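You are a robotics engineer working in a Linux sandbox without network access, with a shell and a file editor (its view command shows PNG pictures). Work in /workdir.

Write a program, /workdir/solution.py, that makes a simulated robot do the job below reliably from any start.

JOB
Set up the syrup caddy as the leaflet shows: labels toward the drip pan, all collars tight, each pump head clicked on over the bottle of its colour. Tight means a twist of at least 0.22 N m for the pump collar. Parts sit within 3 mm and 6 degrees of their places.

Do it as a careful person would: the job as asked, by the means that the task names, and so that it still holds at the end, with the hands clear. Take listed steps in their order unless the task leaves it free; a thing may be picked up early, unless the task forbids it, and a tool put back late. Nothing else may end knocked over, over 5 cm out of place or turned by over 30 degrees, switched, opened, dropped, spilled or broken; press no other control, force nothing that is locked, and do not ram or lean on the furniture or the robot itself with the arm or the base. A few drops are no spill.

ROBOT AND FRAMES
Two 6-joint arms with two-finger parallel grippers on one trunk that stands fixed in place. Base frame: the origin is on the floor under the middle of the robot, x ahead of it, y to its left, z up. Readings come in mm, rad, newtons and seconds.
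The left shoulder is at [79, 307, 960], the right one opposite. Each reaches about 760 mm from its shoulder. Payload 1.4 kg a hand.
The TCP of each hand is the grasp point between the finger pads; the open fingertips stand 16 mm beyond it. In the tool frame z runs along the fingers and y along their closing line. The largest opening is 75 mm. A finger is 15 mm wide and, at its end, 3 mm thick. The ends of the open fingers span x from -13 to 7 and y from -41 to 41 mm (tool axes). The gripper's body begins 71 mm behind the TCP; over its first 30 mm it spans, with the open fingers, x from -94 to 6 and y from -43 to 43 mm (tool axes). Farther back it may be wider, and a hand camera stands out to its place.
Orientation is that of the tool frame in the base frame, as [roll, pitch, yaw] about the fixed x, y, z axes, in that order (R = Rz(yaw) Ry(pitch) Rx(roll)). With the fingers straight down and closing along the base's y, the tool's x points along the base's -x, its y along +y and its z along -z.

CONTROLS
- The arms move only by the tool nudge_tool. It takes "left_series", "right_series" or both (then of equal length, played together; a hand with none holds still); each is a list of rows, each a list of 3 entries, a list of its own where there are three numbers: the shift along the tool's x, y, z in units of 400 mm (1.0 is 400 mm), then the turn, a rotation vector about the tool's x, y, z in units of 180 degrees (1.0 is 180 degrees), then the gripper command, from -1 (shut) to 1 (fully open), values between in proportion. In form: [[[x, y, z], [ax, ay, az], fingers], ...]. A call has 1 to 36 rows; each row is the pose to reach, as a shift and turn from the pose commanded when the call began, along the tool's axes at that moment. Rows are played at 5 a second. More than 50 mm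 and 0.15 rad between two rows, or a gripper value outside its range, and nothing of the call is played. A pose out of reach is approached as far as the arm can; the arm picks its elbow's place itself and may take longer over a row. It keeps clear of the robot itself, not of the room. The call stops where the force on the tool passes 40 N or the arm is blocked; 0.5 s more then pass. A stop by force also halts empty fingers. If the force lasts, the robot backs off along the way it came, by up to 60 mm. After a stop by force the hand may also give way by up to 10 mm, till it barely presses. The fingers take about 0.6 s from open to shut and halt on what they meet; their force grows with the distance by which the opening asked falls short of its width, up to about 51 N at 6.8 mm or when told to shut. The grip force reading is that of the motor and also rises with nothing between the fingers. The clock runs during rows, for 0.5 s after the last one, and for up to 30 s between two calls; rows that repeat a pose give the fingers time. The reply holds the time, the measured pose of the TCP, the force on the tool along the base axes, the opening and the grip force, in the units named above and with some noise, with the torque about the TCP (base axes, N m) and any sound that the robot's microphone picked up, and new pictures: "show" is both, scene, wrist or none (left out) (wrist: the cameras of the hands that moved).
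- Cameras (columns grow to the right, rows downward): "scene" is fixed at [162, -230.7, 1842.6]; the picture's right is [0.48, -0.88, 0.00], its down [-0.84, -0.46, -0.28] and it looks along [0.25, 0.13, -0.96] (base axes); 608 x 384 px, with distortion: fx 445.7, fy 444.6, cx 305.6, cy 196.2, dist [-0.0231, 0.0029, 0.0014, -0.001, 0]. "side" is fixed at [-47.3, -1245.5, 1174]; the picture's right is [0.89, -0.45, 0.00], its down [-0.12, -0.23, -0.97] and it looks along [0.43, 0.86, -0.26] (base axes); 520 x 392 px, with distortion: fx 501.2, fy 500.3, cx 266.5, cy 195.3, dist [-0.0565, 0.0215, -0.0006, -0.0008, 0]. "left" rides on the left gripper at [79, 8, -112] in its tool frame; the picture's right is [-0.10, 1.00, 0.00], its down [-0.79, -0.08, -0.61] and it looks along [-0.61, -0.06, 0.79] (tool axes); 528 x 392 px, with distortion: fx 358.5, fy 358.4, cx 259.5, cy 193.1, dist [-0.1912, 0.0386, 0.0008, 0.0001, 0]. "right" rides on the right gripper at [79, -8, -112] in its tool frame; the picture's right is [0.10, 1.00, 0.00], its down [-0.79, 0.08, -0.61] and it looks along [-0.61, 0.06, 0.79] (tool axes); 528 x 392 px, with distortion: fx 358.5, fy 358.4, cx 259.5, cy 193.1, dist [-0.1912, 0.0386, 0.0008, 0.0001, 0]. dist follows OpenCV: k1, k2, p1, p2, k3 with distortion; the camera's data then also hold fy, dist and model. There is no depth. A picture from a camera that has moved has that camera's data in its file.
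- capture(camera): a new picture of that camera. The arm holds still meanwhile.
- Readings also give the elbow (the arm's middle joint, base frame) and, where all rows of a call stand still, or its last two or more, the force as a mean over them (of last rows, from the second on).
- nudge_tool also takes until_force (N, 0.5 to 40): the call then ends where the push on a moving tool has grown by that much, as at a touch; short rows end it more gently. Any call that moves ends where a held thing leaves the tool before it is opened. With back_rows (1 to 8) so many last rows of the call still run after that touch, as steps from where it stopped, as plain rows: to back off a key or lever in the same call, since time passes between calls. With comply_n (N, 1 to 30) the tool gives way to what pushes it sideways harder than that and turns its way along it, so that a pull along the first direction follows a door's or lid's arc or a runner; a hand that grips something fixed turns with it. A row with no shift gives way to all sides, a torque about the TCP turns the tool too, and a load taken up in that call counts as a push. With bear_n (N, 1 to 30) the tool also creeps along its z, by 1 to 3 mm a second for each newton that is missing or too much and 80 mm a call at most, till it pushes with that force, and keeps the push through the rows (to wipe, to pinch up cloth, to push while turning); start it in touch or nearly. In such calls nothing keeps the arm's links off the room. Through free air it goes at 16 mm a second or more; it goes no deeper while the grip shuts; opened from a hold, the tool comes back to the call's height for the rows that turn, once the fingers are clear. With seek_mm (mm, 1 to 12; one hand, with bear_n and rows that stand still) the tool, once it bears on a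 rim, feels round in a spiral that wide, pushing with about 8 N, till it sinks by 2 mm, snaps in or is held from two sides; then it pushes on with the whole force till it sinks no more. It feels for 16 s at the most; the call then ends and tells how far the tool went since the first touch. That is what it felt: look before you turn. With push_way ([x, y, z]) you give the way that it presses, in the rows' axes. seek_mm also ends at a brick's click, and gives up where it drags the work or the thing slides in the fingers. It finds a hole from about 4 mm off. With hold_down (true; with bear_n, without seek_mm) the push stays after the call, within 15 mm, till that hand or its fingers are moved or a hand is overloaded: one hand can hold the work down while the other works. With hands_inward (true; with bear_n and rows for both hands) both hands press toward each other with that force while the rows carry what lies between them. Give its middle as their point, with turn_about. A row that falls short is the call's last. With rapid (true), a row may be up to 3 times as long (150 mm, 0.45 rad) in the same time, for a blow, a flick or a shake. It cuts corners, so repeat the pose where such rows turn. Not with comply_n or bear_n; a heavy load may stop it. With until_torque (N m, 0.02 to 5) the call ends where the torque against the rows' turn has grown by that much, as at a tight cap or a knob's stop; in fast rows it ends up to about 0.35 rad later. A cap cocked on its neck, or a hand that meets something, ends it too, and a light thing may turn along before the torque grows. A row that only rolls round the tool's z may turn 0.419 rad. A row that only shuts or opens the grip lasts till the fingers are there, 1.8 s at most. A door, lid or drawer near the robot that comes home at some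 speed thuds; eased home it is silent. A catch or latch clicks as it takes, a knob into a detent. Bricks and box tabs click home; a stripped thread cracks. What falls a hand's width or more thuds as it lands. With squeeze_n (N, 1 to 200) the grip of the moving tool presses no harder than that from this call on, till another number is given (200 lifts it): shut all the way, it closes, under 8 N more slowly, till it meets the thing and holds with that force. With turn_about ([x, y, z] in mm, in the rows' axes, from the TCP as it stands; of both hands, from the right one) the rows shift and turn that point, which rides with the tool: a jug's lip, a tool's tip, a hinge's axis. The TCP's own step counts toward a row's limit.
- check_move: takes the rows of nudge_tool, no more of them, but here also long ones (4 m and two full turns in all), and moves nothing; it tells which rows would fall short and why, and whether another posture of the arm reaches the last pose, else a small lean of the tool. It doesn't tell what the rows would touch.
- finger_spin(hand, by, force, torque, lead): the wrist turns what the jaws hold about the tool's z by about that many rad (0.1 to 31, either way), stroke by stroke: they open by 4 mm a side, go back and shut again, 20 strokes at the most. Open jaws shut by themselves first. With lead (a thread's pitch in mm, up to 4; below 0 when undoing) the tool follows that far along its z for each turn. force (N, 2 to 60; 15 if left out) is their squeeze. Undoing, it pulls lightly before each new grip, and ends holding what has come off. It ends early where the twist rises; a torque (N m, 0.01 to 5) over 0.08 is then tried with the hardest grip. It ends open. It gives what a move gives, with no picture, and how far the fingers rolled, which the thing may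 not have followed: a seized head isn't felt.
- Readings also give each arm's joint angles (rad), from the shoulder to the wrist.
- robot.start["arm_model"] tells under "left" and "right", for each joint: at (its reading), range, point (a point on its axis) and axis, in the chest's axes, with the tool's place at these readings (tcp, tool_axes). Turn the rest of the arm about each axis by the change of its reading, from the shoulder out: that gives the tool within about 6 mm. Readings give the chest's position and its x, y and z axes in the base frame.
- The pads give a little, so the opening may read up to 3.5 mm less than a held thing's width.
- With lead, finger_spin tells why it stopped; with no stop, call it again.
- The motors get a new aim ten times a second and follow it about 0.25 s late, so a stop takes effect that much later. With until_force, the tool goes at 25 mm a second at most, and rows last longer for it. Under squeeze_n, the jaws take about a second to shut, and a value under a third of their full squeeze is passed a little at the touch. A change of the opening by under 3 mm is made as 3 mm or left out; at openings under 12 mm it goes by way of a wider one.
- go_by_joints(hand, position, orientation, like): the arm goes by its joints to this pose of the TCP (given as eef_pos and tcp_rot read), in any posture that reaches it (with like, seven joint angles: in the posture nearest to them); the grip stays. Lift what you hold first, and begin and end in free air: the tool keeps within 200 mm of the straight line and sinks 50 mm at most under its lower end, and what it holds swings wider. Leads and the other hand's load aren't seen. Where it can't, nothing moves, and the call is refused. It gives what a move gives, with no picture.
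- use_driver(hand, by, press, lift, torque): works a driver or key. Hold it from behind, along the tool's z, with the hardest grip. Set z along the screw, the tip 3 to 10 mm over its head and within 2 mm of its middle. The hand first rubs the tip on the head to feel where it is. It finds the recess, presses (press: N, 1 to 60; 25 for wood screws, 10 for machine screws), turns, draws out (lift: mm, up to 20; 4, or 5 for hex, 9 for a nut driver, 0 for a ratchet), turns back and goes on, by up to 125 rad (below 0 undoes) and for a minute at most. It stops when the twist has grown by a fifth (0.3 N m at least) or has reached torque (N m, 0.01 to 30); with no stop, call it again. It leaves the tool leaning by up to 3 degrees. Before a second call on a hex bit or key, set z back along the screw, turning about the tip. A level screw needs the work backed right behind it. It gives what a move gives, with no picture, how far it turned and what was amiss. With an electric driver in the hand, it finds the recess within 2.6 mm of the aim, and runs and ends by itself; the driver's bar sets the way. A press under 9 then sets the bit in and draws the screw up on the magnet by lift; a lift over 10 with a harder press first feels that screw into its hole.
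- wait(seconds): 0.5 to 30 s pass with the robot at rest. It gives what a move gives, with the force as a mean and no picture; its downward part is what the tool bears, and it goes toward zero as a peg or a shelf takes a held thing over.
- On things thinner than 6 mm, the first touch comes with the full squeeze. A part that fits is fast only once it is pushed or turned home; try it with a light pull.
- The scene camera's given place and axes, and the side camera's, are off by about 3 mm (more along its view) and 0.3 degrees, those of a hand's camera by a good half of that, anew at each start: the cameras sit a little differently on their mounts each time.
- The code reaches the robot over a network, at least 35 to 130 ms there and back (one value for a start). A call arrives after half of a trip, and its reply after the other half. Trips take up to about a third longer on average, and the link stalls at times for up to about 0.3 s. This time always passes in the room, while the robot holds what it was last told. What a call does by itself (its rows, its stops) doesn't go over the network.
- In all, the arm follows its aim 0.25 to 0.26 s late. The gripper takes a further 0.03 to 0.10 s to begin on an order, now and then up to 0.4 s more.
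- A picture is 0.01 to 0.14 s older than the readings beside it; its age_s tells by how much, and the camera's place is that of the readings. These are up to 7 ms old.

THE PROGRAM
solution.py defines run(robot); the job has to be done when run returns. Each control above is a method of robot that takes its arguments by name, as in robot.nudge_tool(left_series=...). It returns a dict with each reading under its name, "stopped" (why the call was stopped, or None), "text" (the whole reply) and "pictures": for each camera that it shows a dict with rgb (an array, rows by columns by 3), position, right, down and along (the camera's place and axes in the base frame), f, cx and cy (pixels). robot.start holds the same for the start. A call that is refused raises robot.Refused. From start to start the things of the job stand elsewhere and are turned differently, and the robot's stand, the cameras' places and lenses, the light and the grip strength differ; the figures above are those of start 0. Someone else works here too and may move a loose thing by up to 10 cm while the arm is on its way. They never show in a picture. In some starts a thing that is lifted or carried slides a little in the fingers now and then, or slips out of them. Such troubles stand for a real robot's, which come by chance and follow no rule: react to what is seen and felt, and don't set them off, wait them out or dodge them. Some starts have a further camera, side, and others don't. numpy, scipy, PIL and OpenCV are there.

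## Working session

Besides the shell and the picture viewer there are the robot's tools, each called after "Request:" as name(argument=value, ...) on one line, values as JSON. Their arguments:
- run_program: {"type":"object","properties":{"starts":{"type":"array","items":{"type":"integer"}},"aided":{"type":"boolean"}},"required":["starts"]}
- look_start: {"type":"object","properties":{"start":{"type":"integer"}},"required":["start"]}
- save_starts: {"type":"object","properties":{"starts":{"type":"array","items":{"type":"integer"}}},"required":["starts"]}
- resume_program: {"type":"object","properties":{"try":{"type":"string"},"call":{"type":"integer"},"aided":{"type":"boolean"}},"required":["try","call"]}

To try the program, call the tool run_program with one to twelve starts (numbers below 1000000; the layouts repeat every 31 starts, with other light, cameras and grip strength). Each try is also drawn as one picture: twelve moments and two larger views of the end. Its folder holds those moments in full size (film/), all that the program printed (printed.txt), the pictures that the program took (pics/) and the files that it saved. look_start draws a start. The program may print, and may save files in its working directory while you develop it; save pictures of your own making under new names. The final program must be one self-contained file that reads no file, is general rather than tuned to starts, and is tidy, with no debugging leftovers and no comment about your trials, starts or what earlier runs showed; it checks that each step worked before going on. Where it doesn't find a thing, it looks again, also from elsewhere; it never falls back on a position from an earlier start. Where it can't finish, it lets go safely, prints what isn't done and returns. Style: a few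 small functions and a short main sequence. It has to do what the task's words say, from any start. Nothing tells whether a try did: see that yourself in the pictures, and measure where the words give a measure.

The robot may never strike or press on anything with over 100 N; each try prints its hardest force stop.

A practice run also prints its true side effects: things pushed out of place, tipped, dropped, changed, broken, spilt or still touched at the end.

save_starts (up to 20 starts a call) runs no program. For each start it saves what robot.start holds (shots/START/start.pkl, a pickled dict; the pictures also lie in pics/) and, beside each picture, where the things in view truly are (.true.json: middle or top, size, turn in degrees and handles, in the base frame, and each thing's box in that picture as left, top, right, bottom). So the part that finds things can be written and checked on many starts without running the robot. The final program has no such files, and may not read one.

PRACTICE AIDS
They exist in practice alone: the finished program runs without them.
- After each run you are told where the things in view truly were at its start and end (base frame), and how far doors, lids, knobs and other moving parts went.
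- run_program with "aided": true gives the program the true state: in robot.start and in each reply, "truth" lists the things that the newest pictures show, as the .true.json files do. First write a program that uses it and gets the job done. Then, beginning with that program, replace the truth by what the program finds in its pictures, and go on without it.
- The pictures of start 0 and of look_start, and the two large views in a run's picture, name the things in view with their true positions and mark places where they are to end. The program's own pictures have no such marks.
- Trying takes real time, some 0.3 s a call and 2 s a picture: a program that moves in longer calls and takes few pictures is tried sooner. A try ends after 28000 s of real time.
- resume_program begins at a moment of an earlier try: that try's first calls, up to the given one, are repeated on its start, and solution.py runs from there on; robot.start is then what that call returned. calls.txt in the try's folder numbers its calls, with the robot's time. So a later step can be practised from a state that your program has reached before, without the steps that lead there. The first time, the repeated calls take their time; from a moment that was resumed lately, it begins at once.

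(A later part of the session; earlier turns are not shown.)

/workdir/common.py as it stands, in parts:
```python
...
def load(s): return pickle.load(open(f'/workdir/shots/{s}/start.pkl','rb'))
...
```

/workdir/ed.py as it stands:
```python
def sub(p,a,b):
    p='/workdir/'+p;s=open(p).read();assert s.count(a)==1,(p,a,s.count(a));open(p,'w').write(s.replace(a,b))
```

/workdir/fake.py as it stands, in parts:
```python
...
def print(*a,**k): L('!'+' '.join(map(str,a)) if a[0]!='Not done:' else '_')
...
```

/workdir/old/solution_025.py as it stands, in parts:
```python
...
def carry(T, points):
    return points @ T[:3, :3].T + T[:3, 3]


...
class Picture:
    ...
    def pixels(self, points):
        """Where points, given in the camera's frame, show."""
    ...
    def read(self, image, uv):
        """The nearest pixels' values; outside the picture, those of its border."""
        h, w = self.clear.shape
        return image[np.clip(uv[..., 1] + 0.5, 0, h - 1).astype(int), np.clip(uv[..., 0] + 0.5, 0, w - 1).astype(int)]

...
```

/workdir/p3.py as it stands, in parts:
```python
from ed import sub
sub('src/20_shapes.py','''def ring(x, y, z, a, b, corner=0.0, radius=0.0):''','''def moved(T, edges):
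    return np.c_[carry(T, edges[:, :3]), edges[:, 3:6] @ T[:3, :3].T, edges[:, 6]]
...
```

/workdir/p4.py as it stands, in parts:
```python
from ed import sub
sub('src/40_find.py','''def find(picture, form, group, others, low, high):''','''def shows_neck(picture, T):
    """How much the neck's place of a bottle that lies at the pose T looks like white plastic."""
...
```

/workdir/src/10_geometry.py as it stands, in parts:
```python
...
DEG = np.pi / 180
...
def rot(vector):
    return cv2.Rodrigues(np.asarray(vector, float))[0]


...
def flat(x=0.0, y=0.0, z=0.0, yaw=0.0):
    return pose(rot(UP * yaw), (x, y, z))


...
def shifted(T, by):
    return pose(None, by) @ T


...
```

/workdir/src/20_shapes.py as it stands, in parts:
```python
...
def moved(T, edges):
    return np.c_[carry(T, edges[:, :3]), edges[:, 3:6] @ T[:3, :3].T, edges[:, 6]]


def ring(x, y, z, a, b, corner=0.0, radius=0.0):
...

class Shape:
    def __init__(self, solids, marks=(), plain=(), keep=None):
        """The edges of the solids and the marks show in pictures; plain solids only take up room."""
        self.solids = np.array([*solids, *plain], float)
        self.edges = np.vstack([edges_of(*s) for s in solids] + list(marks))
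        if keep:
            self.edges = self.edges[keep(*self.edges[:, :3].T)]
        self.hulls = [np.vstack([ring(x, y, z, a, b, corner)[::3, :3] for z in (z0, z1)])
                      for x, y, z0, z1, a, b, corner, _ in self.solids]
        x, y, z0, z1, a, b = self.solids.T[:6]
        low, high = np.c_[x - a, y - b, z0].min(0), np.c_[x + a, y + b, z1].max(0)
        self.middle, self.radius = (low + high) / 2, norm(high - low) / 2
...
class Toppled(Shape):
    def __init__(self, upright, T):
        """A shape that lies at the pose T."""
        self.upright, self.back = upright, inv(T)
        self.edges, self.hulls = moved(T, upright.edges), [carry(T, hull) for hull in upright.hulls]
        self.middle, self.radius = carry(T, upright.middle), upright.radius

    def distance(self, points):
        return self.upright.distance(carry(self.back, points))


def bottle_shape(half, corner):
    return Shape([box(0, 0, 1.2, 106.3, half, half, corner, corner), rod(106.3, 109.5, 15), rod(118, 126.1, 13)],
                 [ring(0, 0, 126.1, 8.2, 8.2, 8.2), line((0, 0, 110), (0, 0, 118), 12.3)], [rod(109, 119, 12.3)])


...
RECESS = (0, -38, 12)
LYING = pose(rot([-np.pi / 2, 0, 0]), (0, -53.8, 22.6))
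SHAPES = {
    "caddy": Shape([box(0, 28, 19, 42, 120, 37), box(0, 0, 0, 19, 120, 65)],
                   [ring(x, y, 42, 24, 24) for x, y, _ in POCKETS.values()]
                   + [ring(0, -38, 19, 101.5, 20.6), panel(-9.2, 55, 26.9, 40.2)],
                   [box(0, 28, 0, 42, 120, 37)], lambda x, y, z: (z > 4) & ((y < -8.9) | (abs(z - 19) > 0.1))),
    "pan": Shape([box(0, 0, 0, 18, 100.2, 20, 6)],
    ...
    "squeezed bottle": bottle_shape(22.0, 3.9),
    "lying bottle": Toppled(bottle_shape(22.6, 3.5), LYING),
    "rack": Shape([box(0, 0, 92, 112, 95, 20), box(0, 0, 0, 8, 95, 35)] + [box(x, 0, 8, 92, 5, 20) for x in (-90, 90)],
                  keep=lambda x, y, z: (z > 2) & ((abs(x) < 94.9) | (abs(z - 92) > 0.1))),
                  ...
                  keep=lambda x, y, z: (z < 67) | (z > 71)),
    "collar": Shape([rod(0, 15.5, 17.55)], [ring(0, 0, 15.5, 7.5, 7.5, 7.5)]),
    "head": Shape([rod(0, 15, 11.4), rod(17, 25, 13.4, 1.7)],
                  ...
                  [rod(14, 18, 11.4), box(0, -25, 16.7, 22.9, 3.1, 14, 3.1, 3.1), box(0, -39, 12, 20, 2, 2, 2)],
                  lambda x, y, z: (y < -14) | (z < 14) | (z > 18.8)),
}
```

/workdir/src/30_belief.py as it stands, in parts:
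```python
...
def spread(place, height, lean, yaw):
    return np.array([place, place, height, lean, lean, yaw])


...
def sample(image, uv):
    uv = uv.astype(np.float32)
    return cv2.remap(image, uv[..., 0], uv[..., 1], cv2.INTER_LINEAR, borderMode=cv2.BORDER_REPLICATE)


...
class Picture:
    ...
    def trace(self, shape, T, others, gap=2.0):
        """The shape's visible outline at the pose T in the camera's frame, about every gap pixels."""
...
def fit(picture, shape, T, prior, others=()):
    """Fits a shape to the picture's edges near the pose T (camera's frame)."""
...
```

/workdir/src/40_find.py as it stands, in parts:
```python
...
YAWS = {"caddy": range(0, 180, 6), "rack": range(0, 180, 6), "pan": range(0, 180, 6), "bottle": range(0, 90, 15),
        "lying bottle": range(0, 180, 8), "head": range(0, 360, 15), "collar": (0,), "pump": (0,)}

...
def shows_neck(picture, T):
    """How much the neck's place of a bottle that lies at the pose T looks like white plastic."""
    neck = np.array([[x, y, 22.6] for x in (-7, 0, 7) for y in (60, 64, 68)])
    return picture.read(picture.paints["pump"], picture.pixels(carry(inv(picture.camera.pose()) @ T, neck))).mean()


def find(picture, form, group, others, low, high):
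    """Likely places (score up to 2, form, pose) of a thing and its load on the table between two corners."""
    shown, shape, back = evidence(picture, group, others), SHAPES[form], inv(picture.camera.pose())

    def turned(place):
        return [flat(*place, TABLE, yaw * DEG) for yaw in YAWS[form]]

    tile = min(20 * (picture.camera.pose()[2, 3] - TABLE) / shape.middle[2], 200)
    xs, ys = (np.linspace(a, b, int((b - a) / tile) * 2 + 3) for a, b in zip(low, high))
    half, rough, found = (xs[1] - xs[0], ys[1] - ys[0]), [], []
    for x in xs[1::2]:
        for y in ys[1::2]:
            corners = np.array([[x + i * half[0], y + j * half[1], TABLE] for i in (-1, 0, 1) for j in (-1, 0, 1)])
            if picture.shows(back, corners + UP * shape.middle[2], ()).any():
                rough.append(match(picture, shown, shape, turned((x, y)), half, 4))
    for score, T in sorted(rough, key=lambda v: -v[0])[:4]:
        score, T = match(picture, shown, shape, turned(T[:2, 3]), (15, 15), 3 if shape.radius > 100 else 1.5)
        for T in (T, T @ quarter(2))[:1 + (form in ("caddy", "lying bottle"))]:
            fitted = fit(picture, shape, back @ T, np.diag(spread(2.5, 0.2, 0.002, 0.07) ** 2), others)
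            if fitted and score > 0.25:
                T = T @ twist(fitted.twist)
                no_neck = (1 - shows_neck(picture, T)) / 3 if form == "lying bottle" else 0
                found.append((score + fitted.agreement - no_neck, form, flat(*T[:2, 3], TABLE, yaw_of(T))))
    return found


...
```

```bash
cd /workdir && cp old/solution_025.py solution.py && grep -h "DROP\|XX\|no spot\|no pick" runs/027_*/say.txt | sed 's/^\[[0-9 s]*\] //; s/\.0//g; s/DROP //; s/  */ /g' | awk '{print}' | sed 's/^[a-z]* head/head/' | sort -k1,1 -k3,3n | cut -c1-110
```

```text
XX no hand gets a view of the place
XX no hand gets a view of the place
XX no hand gets a view of the place
XX no hand gets a view of the place
XX no hand gets a view of the place
XX no hand gets a view of the place
XX no hand gets a view of the place
XX no hand gets a view of the place
XX no hand gets a view of the place
XX no hand gets a view of the place
XX no hand gets a view of the place
XX no hand gets a view of the place
XX no hand gets a view of the place
XX no hand gets a view of the place
XX no hand gets a view of the place
XX no hand gets a view of the place
XX no hand gets a view of the place
XX no hand gets a view of the place
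XX no hand gets a view of the place
XX no hand gets a view of the place
XX no hand gets a view of the place
XX no hand gets a view of the place
XX no hand gets a view of the place
XX no hand gets a view of the place
XX no hand gets a view of the place
XX no hand gets a view of the place
XX no hand gets a view of the place
XX no hand gets a view of the place
XX no hand gets a view of the place
XX no hand gets a view of the place
XX no hand gets a view of the place
XX no hand gets a view of the place
XX no hand gets a view of the place
XX no hand gets a view of the place
XX no hand gets a view of the place
XX no hand gets a view of the place
XX no hand gets a view of the place
XX no hand gets a view of the place
XX no hand gets a view of the place
XX no hand gets a view of the place
XX no hand gets a view of the place
XX no hand gets a view of the place
XX no hand gets a view of the place
XX no hand gets a view of the place
XX no hand gets a view of the place
collar 25 not seen
collar h 25 from [358. -52. 768.] to [358, -53, 748] tilt 0 yaw 160 z [740, 755]
collar h 25 from [379. 135. 764.] to [385, 140, 748] tilt 0 yaw -720 z [740, 755]
collar h 25 from [404. 298. 765.] to [384, 311, 748] tilt 0 yaw 1390 z [740, 755]
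collar h 25 from [514. 84. 765.] to [517, 84, 748] tilt 0 yaw 1560 z [740, 755]
collar h 60 from [ 345. -306. 801.] to [339, -303, 748] tilt 0 yaw -470 z [740, 755]
collar h 60 from [321. 247. 802.] to [330, 235, 748] tilt 0 yaw -1310 z [740, 755]
collar h 60 from [357. -81. 803.] to [369, -70, 748] tilt 0 yaw -1550 z [740, 755]
collar h 60 from [362. 74. 800.] to [349, 66, 748] tilt 0 yaw 710 z [740, 755]
collar h 60 from [395. 33. 801.] to [413, 28, 755] tilt 147 yaw 20 z [736, 774]
collar h 100 from [286. -95. 841.] to [283, -92, 748] tilt 0 yaw 1170 z [740, 755]
collar h 100 from [310. 63. 840.] to [322, 63, 748] tilt 0 yaw 1220 z [740, 755]
collar h 100 from [361. 263. 839.] to [356, 259, 748] tilt 0 yaw 120 z [740, 755]
collar h 100 from [479. 188. 842.] to [494, 193, 748] tilt 0 yaw 690 z [740, 755]
collar h 150 from [270. 11. 891.] to [280, -162, 766] tilt 48 yaw -1720 z [742, 789]
collar h 150 from [319. -78. 891.] to [440, -50, 751] tilt 169 yaw -820 z [739, 763]
collar h 150 from [458. 83. 891.] to [482, 75, 748] tilt 0 yaw 700 z [740, 755]
collar h 150 from [537. 207. 888.] to [543, 215, 748] tilt 0 yaw 940 z [740, 755]
head h 25 from [ 361. -142. 765.] to [371, -144, 752] tilt 0 yaw 1120 z [740, 765]
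head h 25 from [424. 197. 766.] to [438, 199, 752] tilt 0 yaw 920 z [740, 765]
head h 25 from [477. 129. 765.] to [446, 136, 749] tilt 83 yaw -1150 z [728, 770]
head h 60 from [ 401. -136. 801.] to [386, -137, 752] tilt 0 yaw -900 z [740, 765]
head h 60 from [271. 135. 801.] to [275, 119, 752] tilt 0 yaw -10 z [740, 765]
head h 60 from [354. 62. 803.] to [357, 47, 752] tilt 0 yaw -290 z [740, 765]
head h 60 from [385. 214. 801.] to [367, 216, 752] tilt 0 yaw -900 z [740, 765]
head h 60 from [440. -56. 800.] to [454, -52, 752] tilt 0 yaw 900 z [740, 765]
head h 100 from [378. 151. 838.] to [378, 158, 752] tilt 0 yaw -1510 z [740, 765]
head h 100 from [399. 91. 841.] to [386, 110, 752] tilt 0 yaw -1520 z [740, 765]
head h 100 from [409. -5. 839.] to [421, -11, 752] tilt 0 yaw 600 z [740, 765]
head h 100 from [422. 210. 839.] to [443, 202, 752] tilt 0 yaw 610 z [740, 765]
head h 100 from [511. 233. 839.] to [500, 240, 752] tilt 0 yaw -1210 z [740, 765]
head h 150 from [375. 26. 889.] to [399, 37, 749] tilt 83 yaw 1390 z [728, 770]
head h 150 from [402. 103. 890.] to [385, 112, 752] tilt 0 yaw -1200 z [740, 765]
head h 150 from [406. 52. 889.] to [395, 48, 752] tilt 0 yaw -1210 z [740, 765]
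head h 150 from [414. 279. 890.] to [402, 301, 752] tilt 0 yaw -1530 z [740, 765]
no pick yellow head
pan 100 not seen
pan 60 not seen
pan h 60 from [ 474. -193. 800.] to [471, -180, 749] tilt 0 yaw -1190 z [740, 758]
pan h 60 from [388. -37. 801.] to [399, -37, 749] tilt 0 yaw 590 z [740, 758]
pan h 100 from [ 518. -164. 837.] to [517, -156, 749] tilt 0 yaw -10 z [740, 758]
pan h 100 from [374. -5. 839.] to [406, 7, 749] tilt 180 yaw -950 z [740, 758]
pump 130 not seen
pump 130 not seen
pump 130 not seen
pump 130 not seen
pump 130 not seen
pump h 130 from [ 355. -178. 872.] to [378, 148, 9] tilt 84 yaw -630 z [-10, 28]
pump h 130 from [ 367. -199. 870.] to [378, -150, 760] tilt 75 yaw -80 z [726, 794]
pump h 130 from [ 404. -188. 872.] to [379, -164, 749] tilt 84 yaw -1260 z [726, 772]
pump h 130 from [ 404. -225. 871.] to [443, -245, 749] tilt 84 yaw -1370 z [725, 773]
pump h 130 from [ 415. -148. 872.] to [462, -139, 761] tilt 74 yaw -680 z [726, 796]
pump h 130 from [ 422. -156. 871.] to [400, -180, 749] tilt 84 yaw -450 z [727, 771]
pump h 130 from [ 434. -113. 865.] to [115, -215, 9] tilt 84 yaw 1000 z [-14, 32]
```

```bash
cd /workdir
cat > t70.py <<'E'
import pickle,glob,cv2,numpy as np
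exec(open('old/solution_025.py').read())
class Cam:
    def __init__(s,p): s.p=p;s.table=p['table']
    def pose(s): return s.p['cam']
    def local(s): return s.p['mount']
tiles=[]
for f in sorted(glob.glob('runs/027_*/d/*.pkl')):
    d=pickle.load(open(f,'rb'));x=d['truth']
    if (x['tilt']<5 and not(d['kind']=='collar' and '300' in f)) or x['centre'][2]<700: continue
    pic=Picture(d['data'],Cam(d['post']),d['post']['opening']);u,v=pic.pixels(carry(inv(d['post']['cam']),np.array(x['centre'])))
    r=40 if 'scene' in f else 80
    im=cv2.getRectSubPix(np.ascontiguousarray(d['data']['rgb'][...,::-1]),(2*r,2*r),(float(u),float(v)));im=cv2.resize(im,(200,200),interpolation=cv2.INTER_CUBIC)
    cv2.putText(im,f[14:17]+' '+f.split('/')[-1][1:-4]+' %d'%x['tilt'],(2,12),0,.4,(0,255,255),1);tiles.append(im)
while len(tiles)%8: tiles.append(tiles[0]*0)
cv2.imwrite('v70.png',np.vstack([np.hstack(tiles[k:k+8]) for k in range(0,len(tiles),8)]));print(len(tiles))
E
python3 t70.py
```

```text
32
```

View /workdir/v70.png

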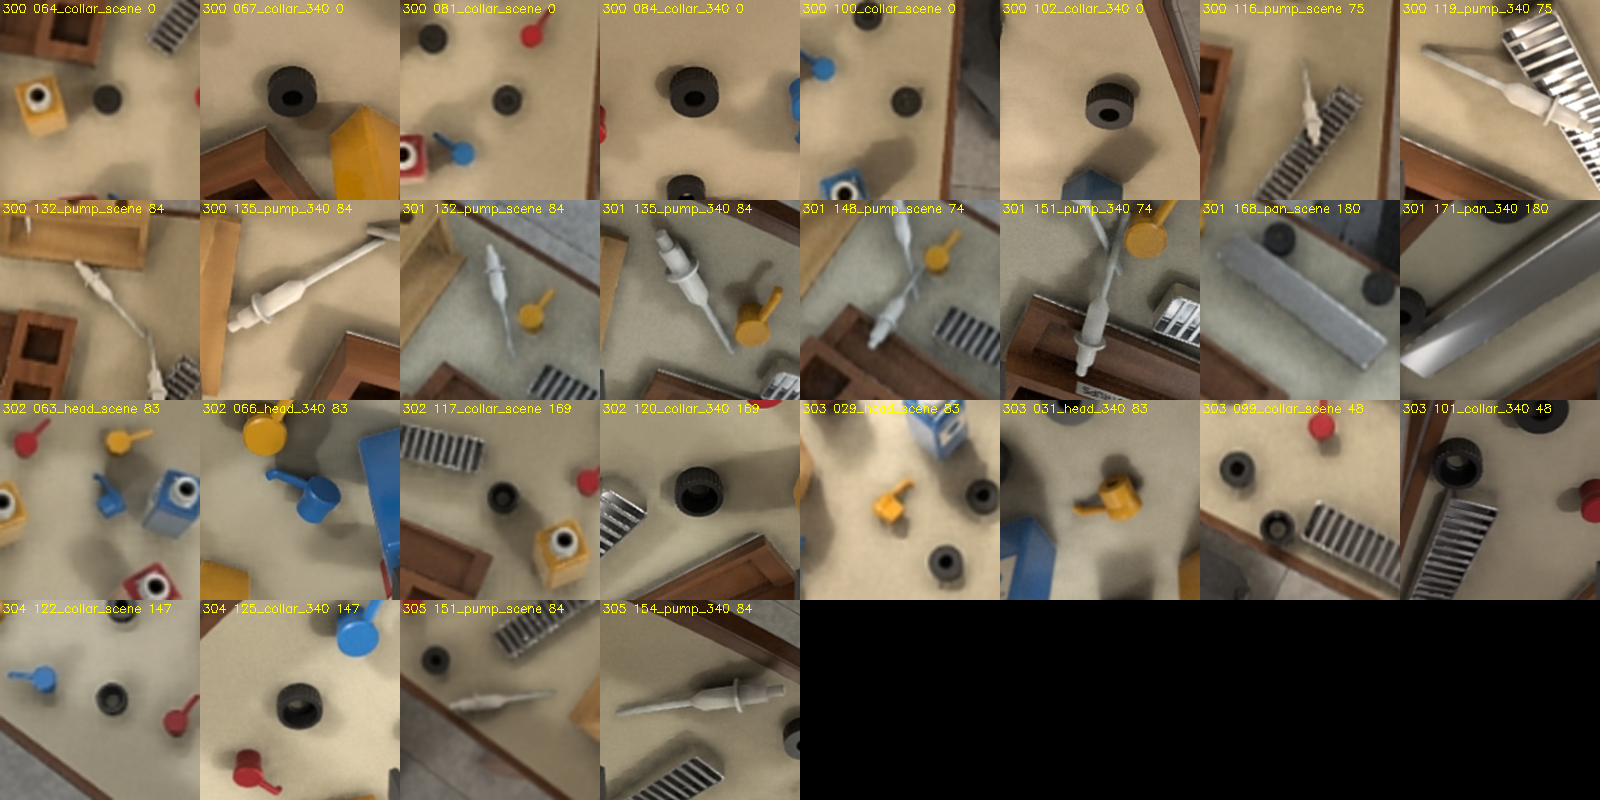

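```bash
cd /workdir && cat ed.py && cat > p1.py <<'E'
from ed import sub
f='src/20_shapes.py'
sub(f,'''class Shape:
    def __init__''','''class Shape:
    rest = np.eye(4)

    def __init__''')
sub(f,'''    def __init__(self, upright, T):
        """A shape that lies at the pose T."""
        self.upright, self.back = upright, inv(T)
        self.edges, self.hulls = moved(T, upright.edges), [carry(T, hull) for hull in upright.hulls]
        self.middle, self.radius = carry(T, upright.middle), upright.radius
''','''    def __init__(self, upright, tip, spin):
        """A shape spun about its axis and tipped over; rest is the pose that the upright shape then has."""
        T = pose(rot([0, tip, 0])) @ flat(yaw=spin)
        self.rest = T = shifted(T, -np.r_[carry(T, upright.middle)[:2], carry(T, np.vstack(upright.hulls))[:, 2].min()])
        self.edges, self.hulls = moved(T, upright.edges), [carry(T, hull) for hull in upright.hulls]
        self.upright, self.middle, self.radius = upright, carry(T, upright.middle), upright.radius
''')
sub(f,"carry(self.back, points)","carry(inv(self.rest), points)")
sub(f,"LYING = pose(rot([-np.pi / 2, 0, 0]), (0, -53.8, 22.6))\n","")
sub(f,'''    "lying bottle": Toppled(bottle_shape(22.6, 3.5), LYING),\n''',"")
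sub(f,"[ring(0, 0, 15.5, 7.5, 7.5, 7.5)]),","[ring(0, 0, 15.5, 7.5, 7.5, 7.5), ring(0, 0, 0, 14, 14, 14)]),")
sub(f,'''(z > 18.8)),
}
''','''(z > 18.8)),
}
TOPPLED = {"lying bottle": ("bottle", 90, 0), "lying pump": ("pump", 84, 0),
           "collar on edge": ("collar", 90, 0), "upturned collar": ("collar", 180, 0),
           "head on its left": ("head", 83, 14), "head on its right": ("head", 83, 166),
           "upturned head": ("head", 180, 0)}
SHAPES |= {form: Toppled(SHAPES[kind], tip * DEG, spin * DEG) for form, (kind, tip, spin) in TOPPLED.items()}
FORMS = {kind: [kind] + [form for form in TOPPLED if TOPPLED[form][0] == kind] for kind in SHAPES}
''')
f='src/40_find.py'
sub(f,'''        "lying bottle": range(0, 180, 8), "head": range(0, 360, 15), "collar": (0,), "pump": (0,)}''',
'''        "lying bottle": range(0, 180, 8), "lying pump": range(0, 360, 6), "collar": (0,), "upturned collar": (0,)}''')
sub(f,"for yaw in YAWS[form]]","for yaw in YAWS.get(form, range(0, 360, 15))]")
sub(f,"neck = np.array([[x, y, 22.6] for x in (-7, 0, 7) for y in (60, 64, 68)])","neck = np.array([[x, y, 22.6] for x in (50, 54, 58) for y in (-7, 0, 7)])")
sub(f,'''(form in ("caddy", "lying bottle"))''','''(form in ("caddy", "lying bottle", "collar on edge"))''')
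E
python3 p1.py; python3 --version; cat > t71.py <<'E'
import pickle,glob,cv2,numpy as np,sys
for f in sorted(glob.glob('src/[1-4]*.py')): exec(open(f).read())
class Cam:
    def __init__(s,p): s.p=p;s.table=p['table']
    def pose(s): return s.p['cam']
    def local(s): return s.p['mount']
class G:
    def __init__(s,k,c): s.kind=k;s.colour=c
def scores(d,kind,colour,near,skip=None,half=60):
    p=d['post'];pic=Picture(d['data'],Cam(p),p['opening']);back=inv(p['cam'])
    others=[(SHAPES[t[0]],back@t[2]) for t in p['things'] if t is not skip]
    out=[]
    for form in FORMS[kind][kind=='pump':]:
        r=[v for v in find(pic,form,[G(kind,colour)],others,near-half,near+half) if norm(v[2][:2,3]-near)<30]
        out.append(max([v[0] for v in r]+[0]))
    return out
if __name__=='__main__':
  rows=[]
  for f in sorted(glob.glob('runs/027_*/d/*.pkl')):
    d=pickle.load(open(f,'rb'));x=d['truth']
    if x['centre'][2]<700 or d['kind']=='pan': continue
    s=scores(d,d['kind'],d['colour'],np.array(x['centre'][:2]))
    rows.append((d['kind'],f.split('_')[-1][:-4],x['tilt'],' '.join('%.2f'%v for v in s)))
  import itertools
  for key,g in itertools.groupby(sorted(rows),key=lambda r:(r[0],r[1])): print(key,' | '.join('%d: %s'%r[2:] for r in g))
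E
time python3 t71.py
```

```text
def sub(p,a,b):
    p='/workdir/'+p;s=open(p).read();assert s.count(a)==1,(p,a,s.count(a));open(p,'w').write(s.replace(a,b))
Python 3.13.15
('collar', '340') 0: 1.45 1.11 1.28 | 0: 1.55 1.16 1.39 | 0: 1.57 1.29 1.36 | 0: 1.65 1.43 1.47 | 0: 1.67 1.30 1.53 | 0: 1.68 1.28 1.53 | 0: 1.68 1.42 1.49 | 0: 1.69 1.30 1.52 | 0: 1.69 1.31 1.51 | 0: 1.70 1.21 1.50 | 0: 1.72 1.44 1.51 | 0: 1.72 1.48 1.52 | 0: 1.72 1.48 1.54 | 0: 1.74 1.36 1.51 | 48: 0.00 0.00 0.00 | 147: 1.53 1.31 1.64 | 169: 1.48 1.43 1.59
('collar', 'scene') 0: 1.18 0.91 1.20 | 0: 1.38 0.97 1.35 | 0: 1.40 1.09 1.46 | 0: 1.50 1.11 1.49 | 0: 1.52 1.00 1.61 | 0: 1.54 1.21 1.55 | 0: 1.59 1.11 1.68 | 0: 1.60 1.07 1.58 | 0: 1.61 0.87 1.74 | 0: 1.61 0.89 1.75 | 0: 1.62 0.95 1.68 | 0: 1.63 1.20 1.69 | 0: 1.65 1.21 1.64 | 0: 1.68 1.04 1.68 | 48: 0.00 0.00 0.00 | 147: 1.56 1.02 1.63 | 169: 1.58 0.96 1.68
('head', '340') 0: 1.51 1.03 1.07 1.21 | 0: 1.51 1.06 0.93 1.25 | 0: 1.59 0.98 1.01 1.41 | 0: 1.59 1.01 0.86 1.37 | 0: 1.59 1.16 1.01 1.34 | 0: 1.59 1.18 1.26 1.23 | 0: 1.62 1.04 0.97 1.48 | 0: 1.62 1.05 1.00 1.39 | 0: 1.65 0.98 0.99 1.40 | 0: 1.66 1.15 1.28 1.22 | 0: 1.69 1.07 1.03 1.42 | 0: 1.69 1.09 1.09 1.38 | 0: 1.70 1.19 0.92 1.37 | 0: 1.72 0.93 0.91 1.35 | 0: 1.73 1.01 1.17 1.35 | 83: 1.08 1.02 1.63 1.14 | 83: 1.18 1.39 1.11 1.04
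('head', 'scene') 0: 1.30 1.08 1.01 1.23 | 0: 1.31 1.04 1.04 1.33 | 0: 1.34 0.97 1.03 1.30 | 0: 1.34 1.10 1.07 1.41 | 0: 1.40 1.03 1.09 1.44 | 0: 1.43 1.01 1.04 1.45 | 0: 1.43 1.11 1.09 1.39 | 0: 1.43 1.15 1.15 1.46 | 0: 1.45 1.19 1.14 1.36 | 0: 1.46 1.08 1.08 1.43 | 0: 1.47 1.06 1.13 1.42 | 0: 1.50 1.17 1.05 1.53 | 0: 1.51 1.04 1.11 1.45 | 0: 1.54 1.09 1.14 1.49 | 0: 1.59 1.17 1.16 1.54 | 83: 1.12 1.05 1.15 1.18 | 83: 1.15 1.28 0.81 1.10
('pump', '340') 74: 0.00 | 75: 1.02 | 84: 1.13 | 84: 1.31 | 84: 1.39
('pump', 'scene') 74: 0.00 | 75: 0.52 | 84: 0.85 | 84: 0.87 | 84: 0.92
real	0m18.303s
user	0m32.833s
sys	0m0.536s
```

```bash
cd /workdir && cat > t72.py <<'E'
from t71 import *
tiles=[]
for f in sorted(glob.glob('runs/027_*/d/*340.pkl')):
    d=pickle.load(open(f,'rb'));x=d['truth']
    if x['centre'][2]<700 or d['kind']=='pan' or x['tilt']<80: continue
    p=d['post'];pic=Picture(d['data'],Cam(p),p['opening']);back=inv(p['cam']);near=np.array(x['centre'][:2]);kind=d['kind']
    others=[(SHAPES[t[0]],back@t[2]) for t in p['things']]
    s,form,T=max((v for form in FORMS[kind][1:] for v in find(pic,form,[G(kind,d['colour'])],others,near-60,near+60) if norm(v[2][:2,3]-near)<30),key=lambda v:v[0])
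    r=fit(pic,SHAPES[form],back@T,np.diag(spread(3,1,0.08,0.08)**2),others)
    print(f[14:17],form,'%.2f'%s,'free fit',(r.twist*[1,1,1,57,57,57]).round(1),'%.2f'%r.agreement,'pos-true',(T[:2,3]-near).round(1))
    k=3;im=cv2.resize(np.ascontiguousarray(d['data']['rgb'][...,::-1]),None,fx=k,fy=k,interpolation=cv2.INTER_CUBIC)
    for u,v in pic.trace(SHAPES[form],back@T,others,2)[0]: cv2.circle(im,(int((u+.5)*k),int((v+.5)*k)),1,(0,255,0),-1)
    u,v=pic.pixels(carry(back,np.array(x['centre'])))*k;R=240 if kind=='pump' else 120
    tiles.append(cv2.resize(cv2.getRectSubPix(im,(2*R,2*R),(float(u),float(v))),(240,240),interpolation=cv2.INTER_AREA))
cv2.imwrite('v70.png',np.hstack(tiles))
# false lying pumps / bottles in pictures without any
import random;random.seed(1)
fs=random.sample([f for f in glob.glob('runs/022_*/o/*.pkl')],40);out=[]
for f in fs:
    d=pickle.load(open(f,'rb'));p=d['post'];pic=Picture(d['data'],Cam(p),p['opening']);back=inv(p['cam'])
    others=[(SHAPES[t[0]],back@t[2]) for t in p['things']]
    out.append(max([v[0] for v in find(pic,'lying pump',[G('pump',None)],others,p['low'],p['high'])]+[0]))
print(np.sort(out).round(2)[-12:])
E
time python3 t72.py
```

```text
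300 lying pump 1.39 free fit [ 0.   0.1 -0.1 -0.2  2.3  1.3] 0.58 pos-true [-13.4  -2. ]
301 lying pump 1.31 free fit [ 0.3  0.  -0.   0.  -0.3 -0.1] 0.60 pos-true [-0.2  1.2]
302 head on its right 1.63 free fit [ 0.2 -0.   0.1  0.3 -0.7 -0.5] 0.82 pos-true [-6.4  3.6]
302 upturned collar 1.59 free fit [-0.   0.1 -0.1  1.6  1.3  0.1] 0.70 pos-true [-3.6  3. ]
303 head on its left 1.39 free fit [-0.  -0.1  0.  -0.6  0.2 -0.2] 0.57 pos-true [-2.1  1.2]
304 upturned collar 1.64 free fit [-0.1  0.1 -0.   1.7  1.4  0. ] 0.76 pos-true [ 9.9 -8.6]
305 lying pump 1.13 free fit [-0.1  0.  -0.   0.   0.3 -0.2] 0.48 pos-true [ 2.5 -2.3]
[0.73 0.76 0.76 0.76 0.76 0.8  0.8  0.83 0.83 0.84 0.85 0.87]
real	0m44.368s
user	1m1.768s
sys	0m0.098s
```

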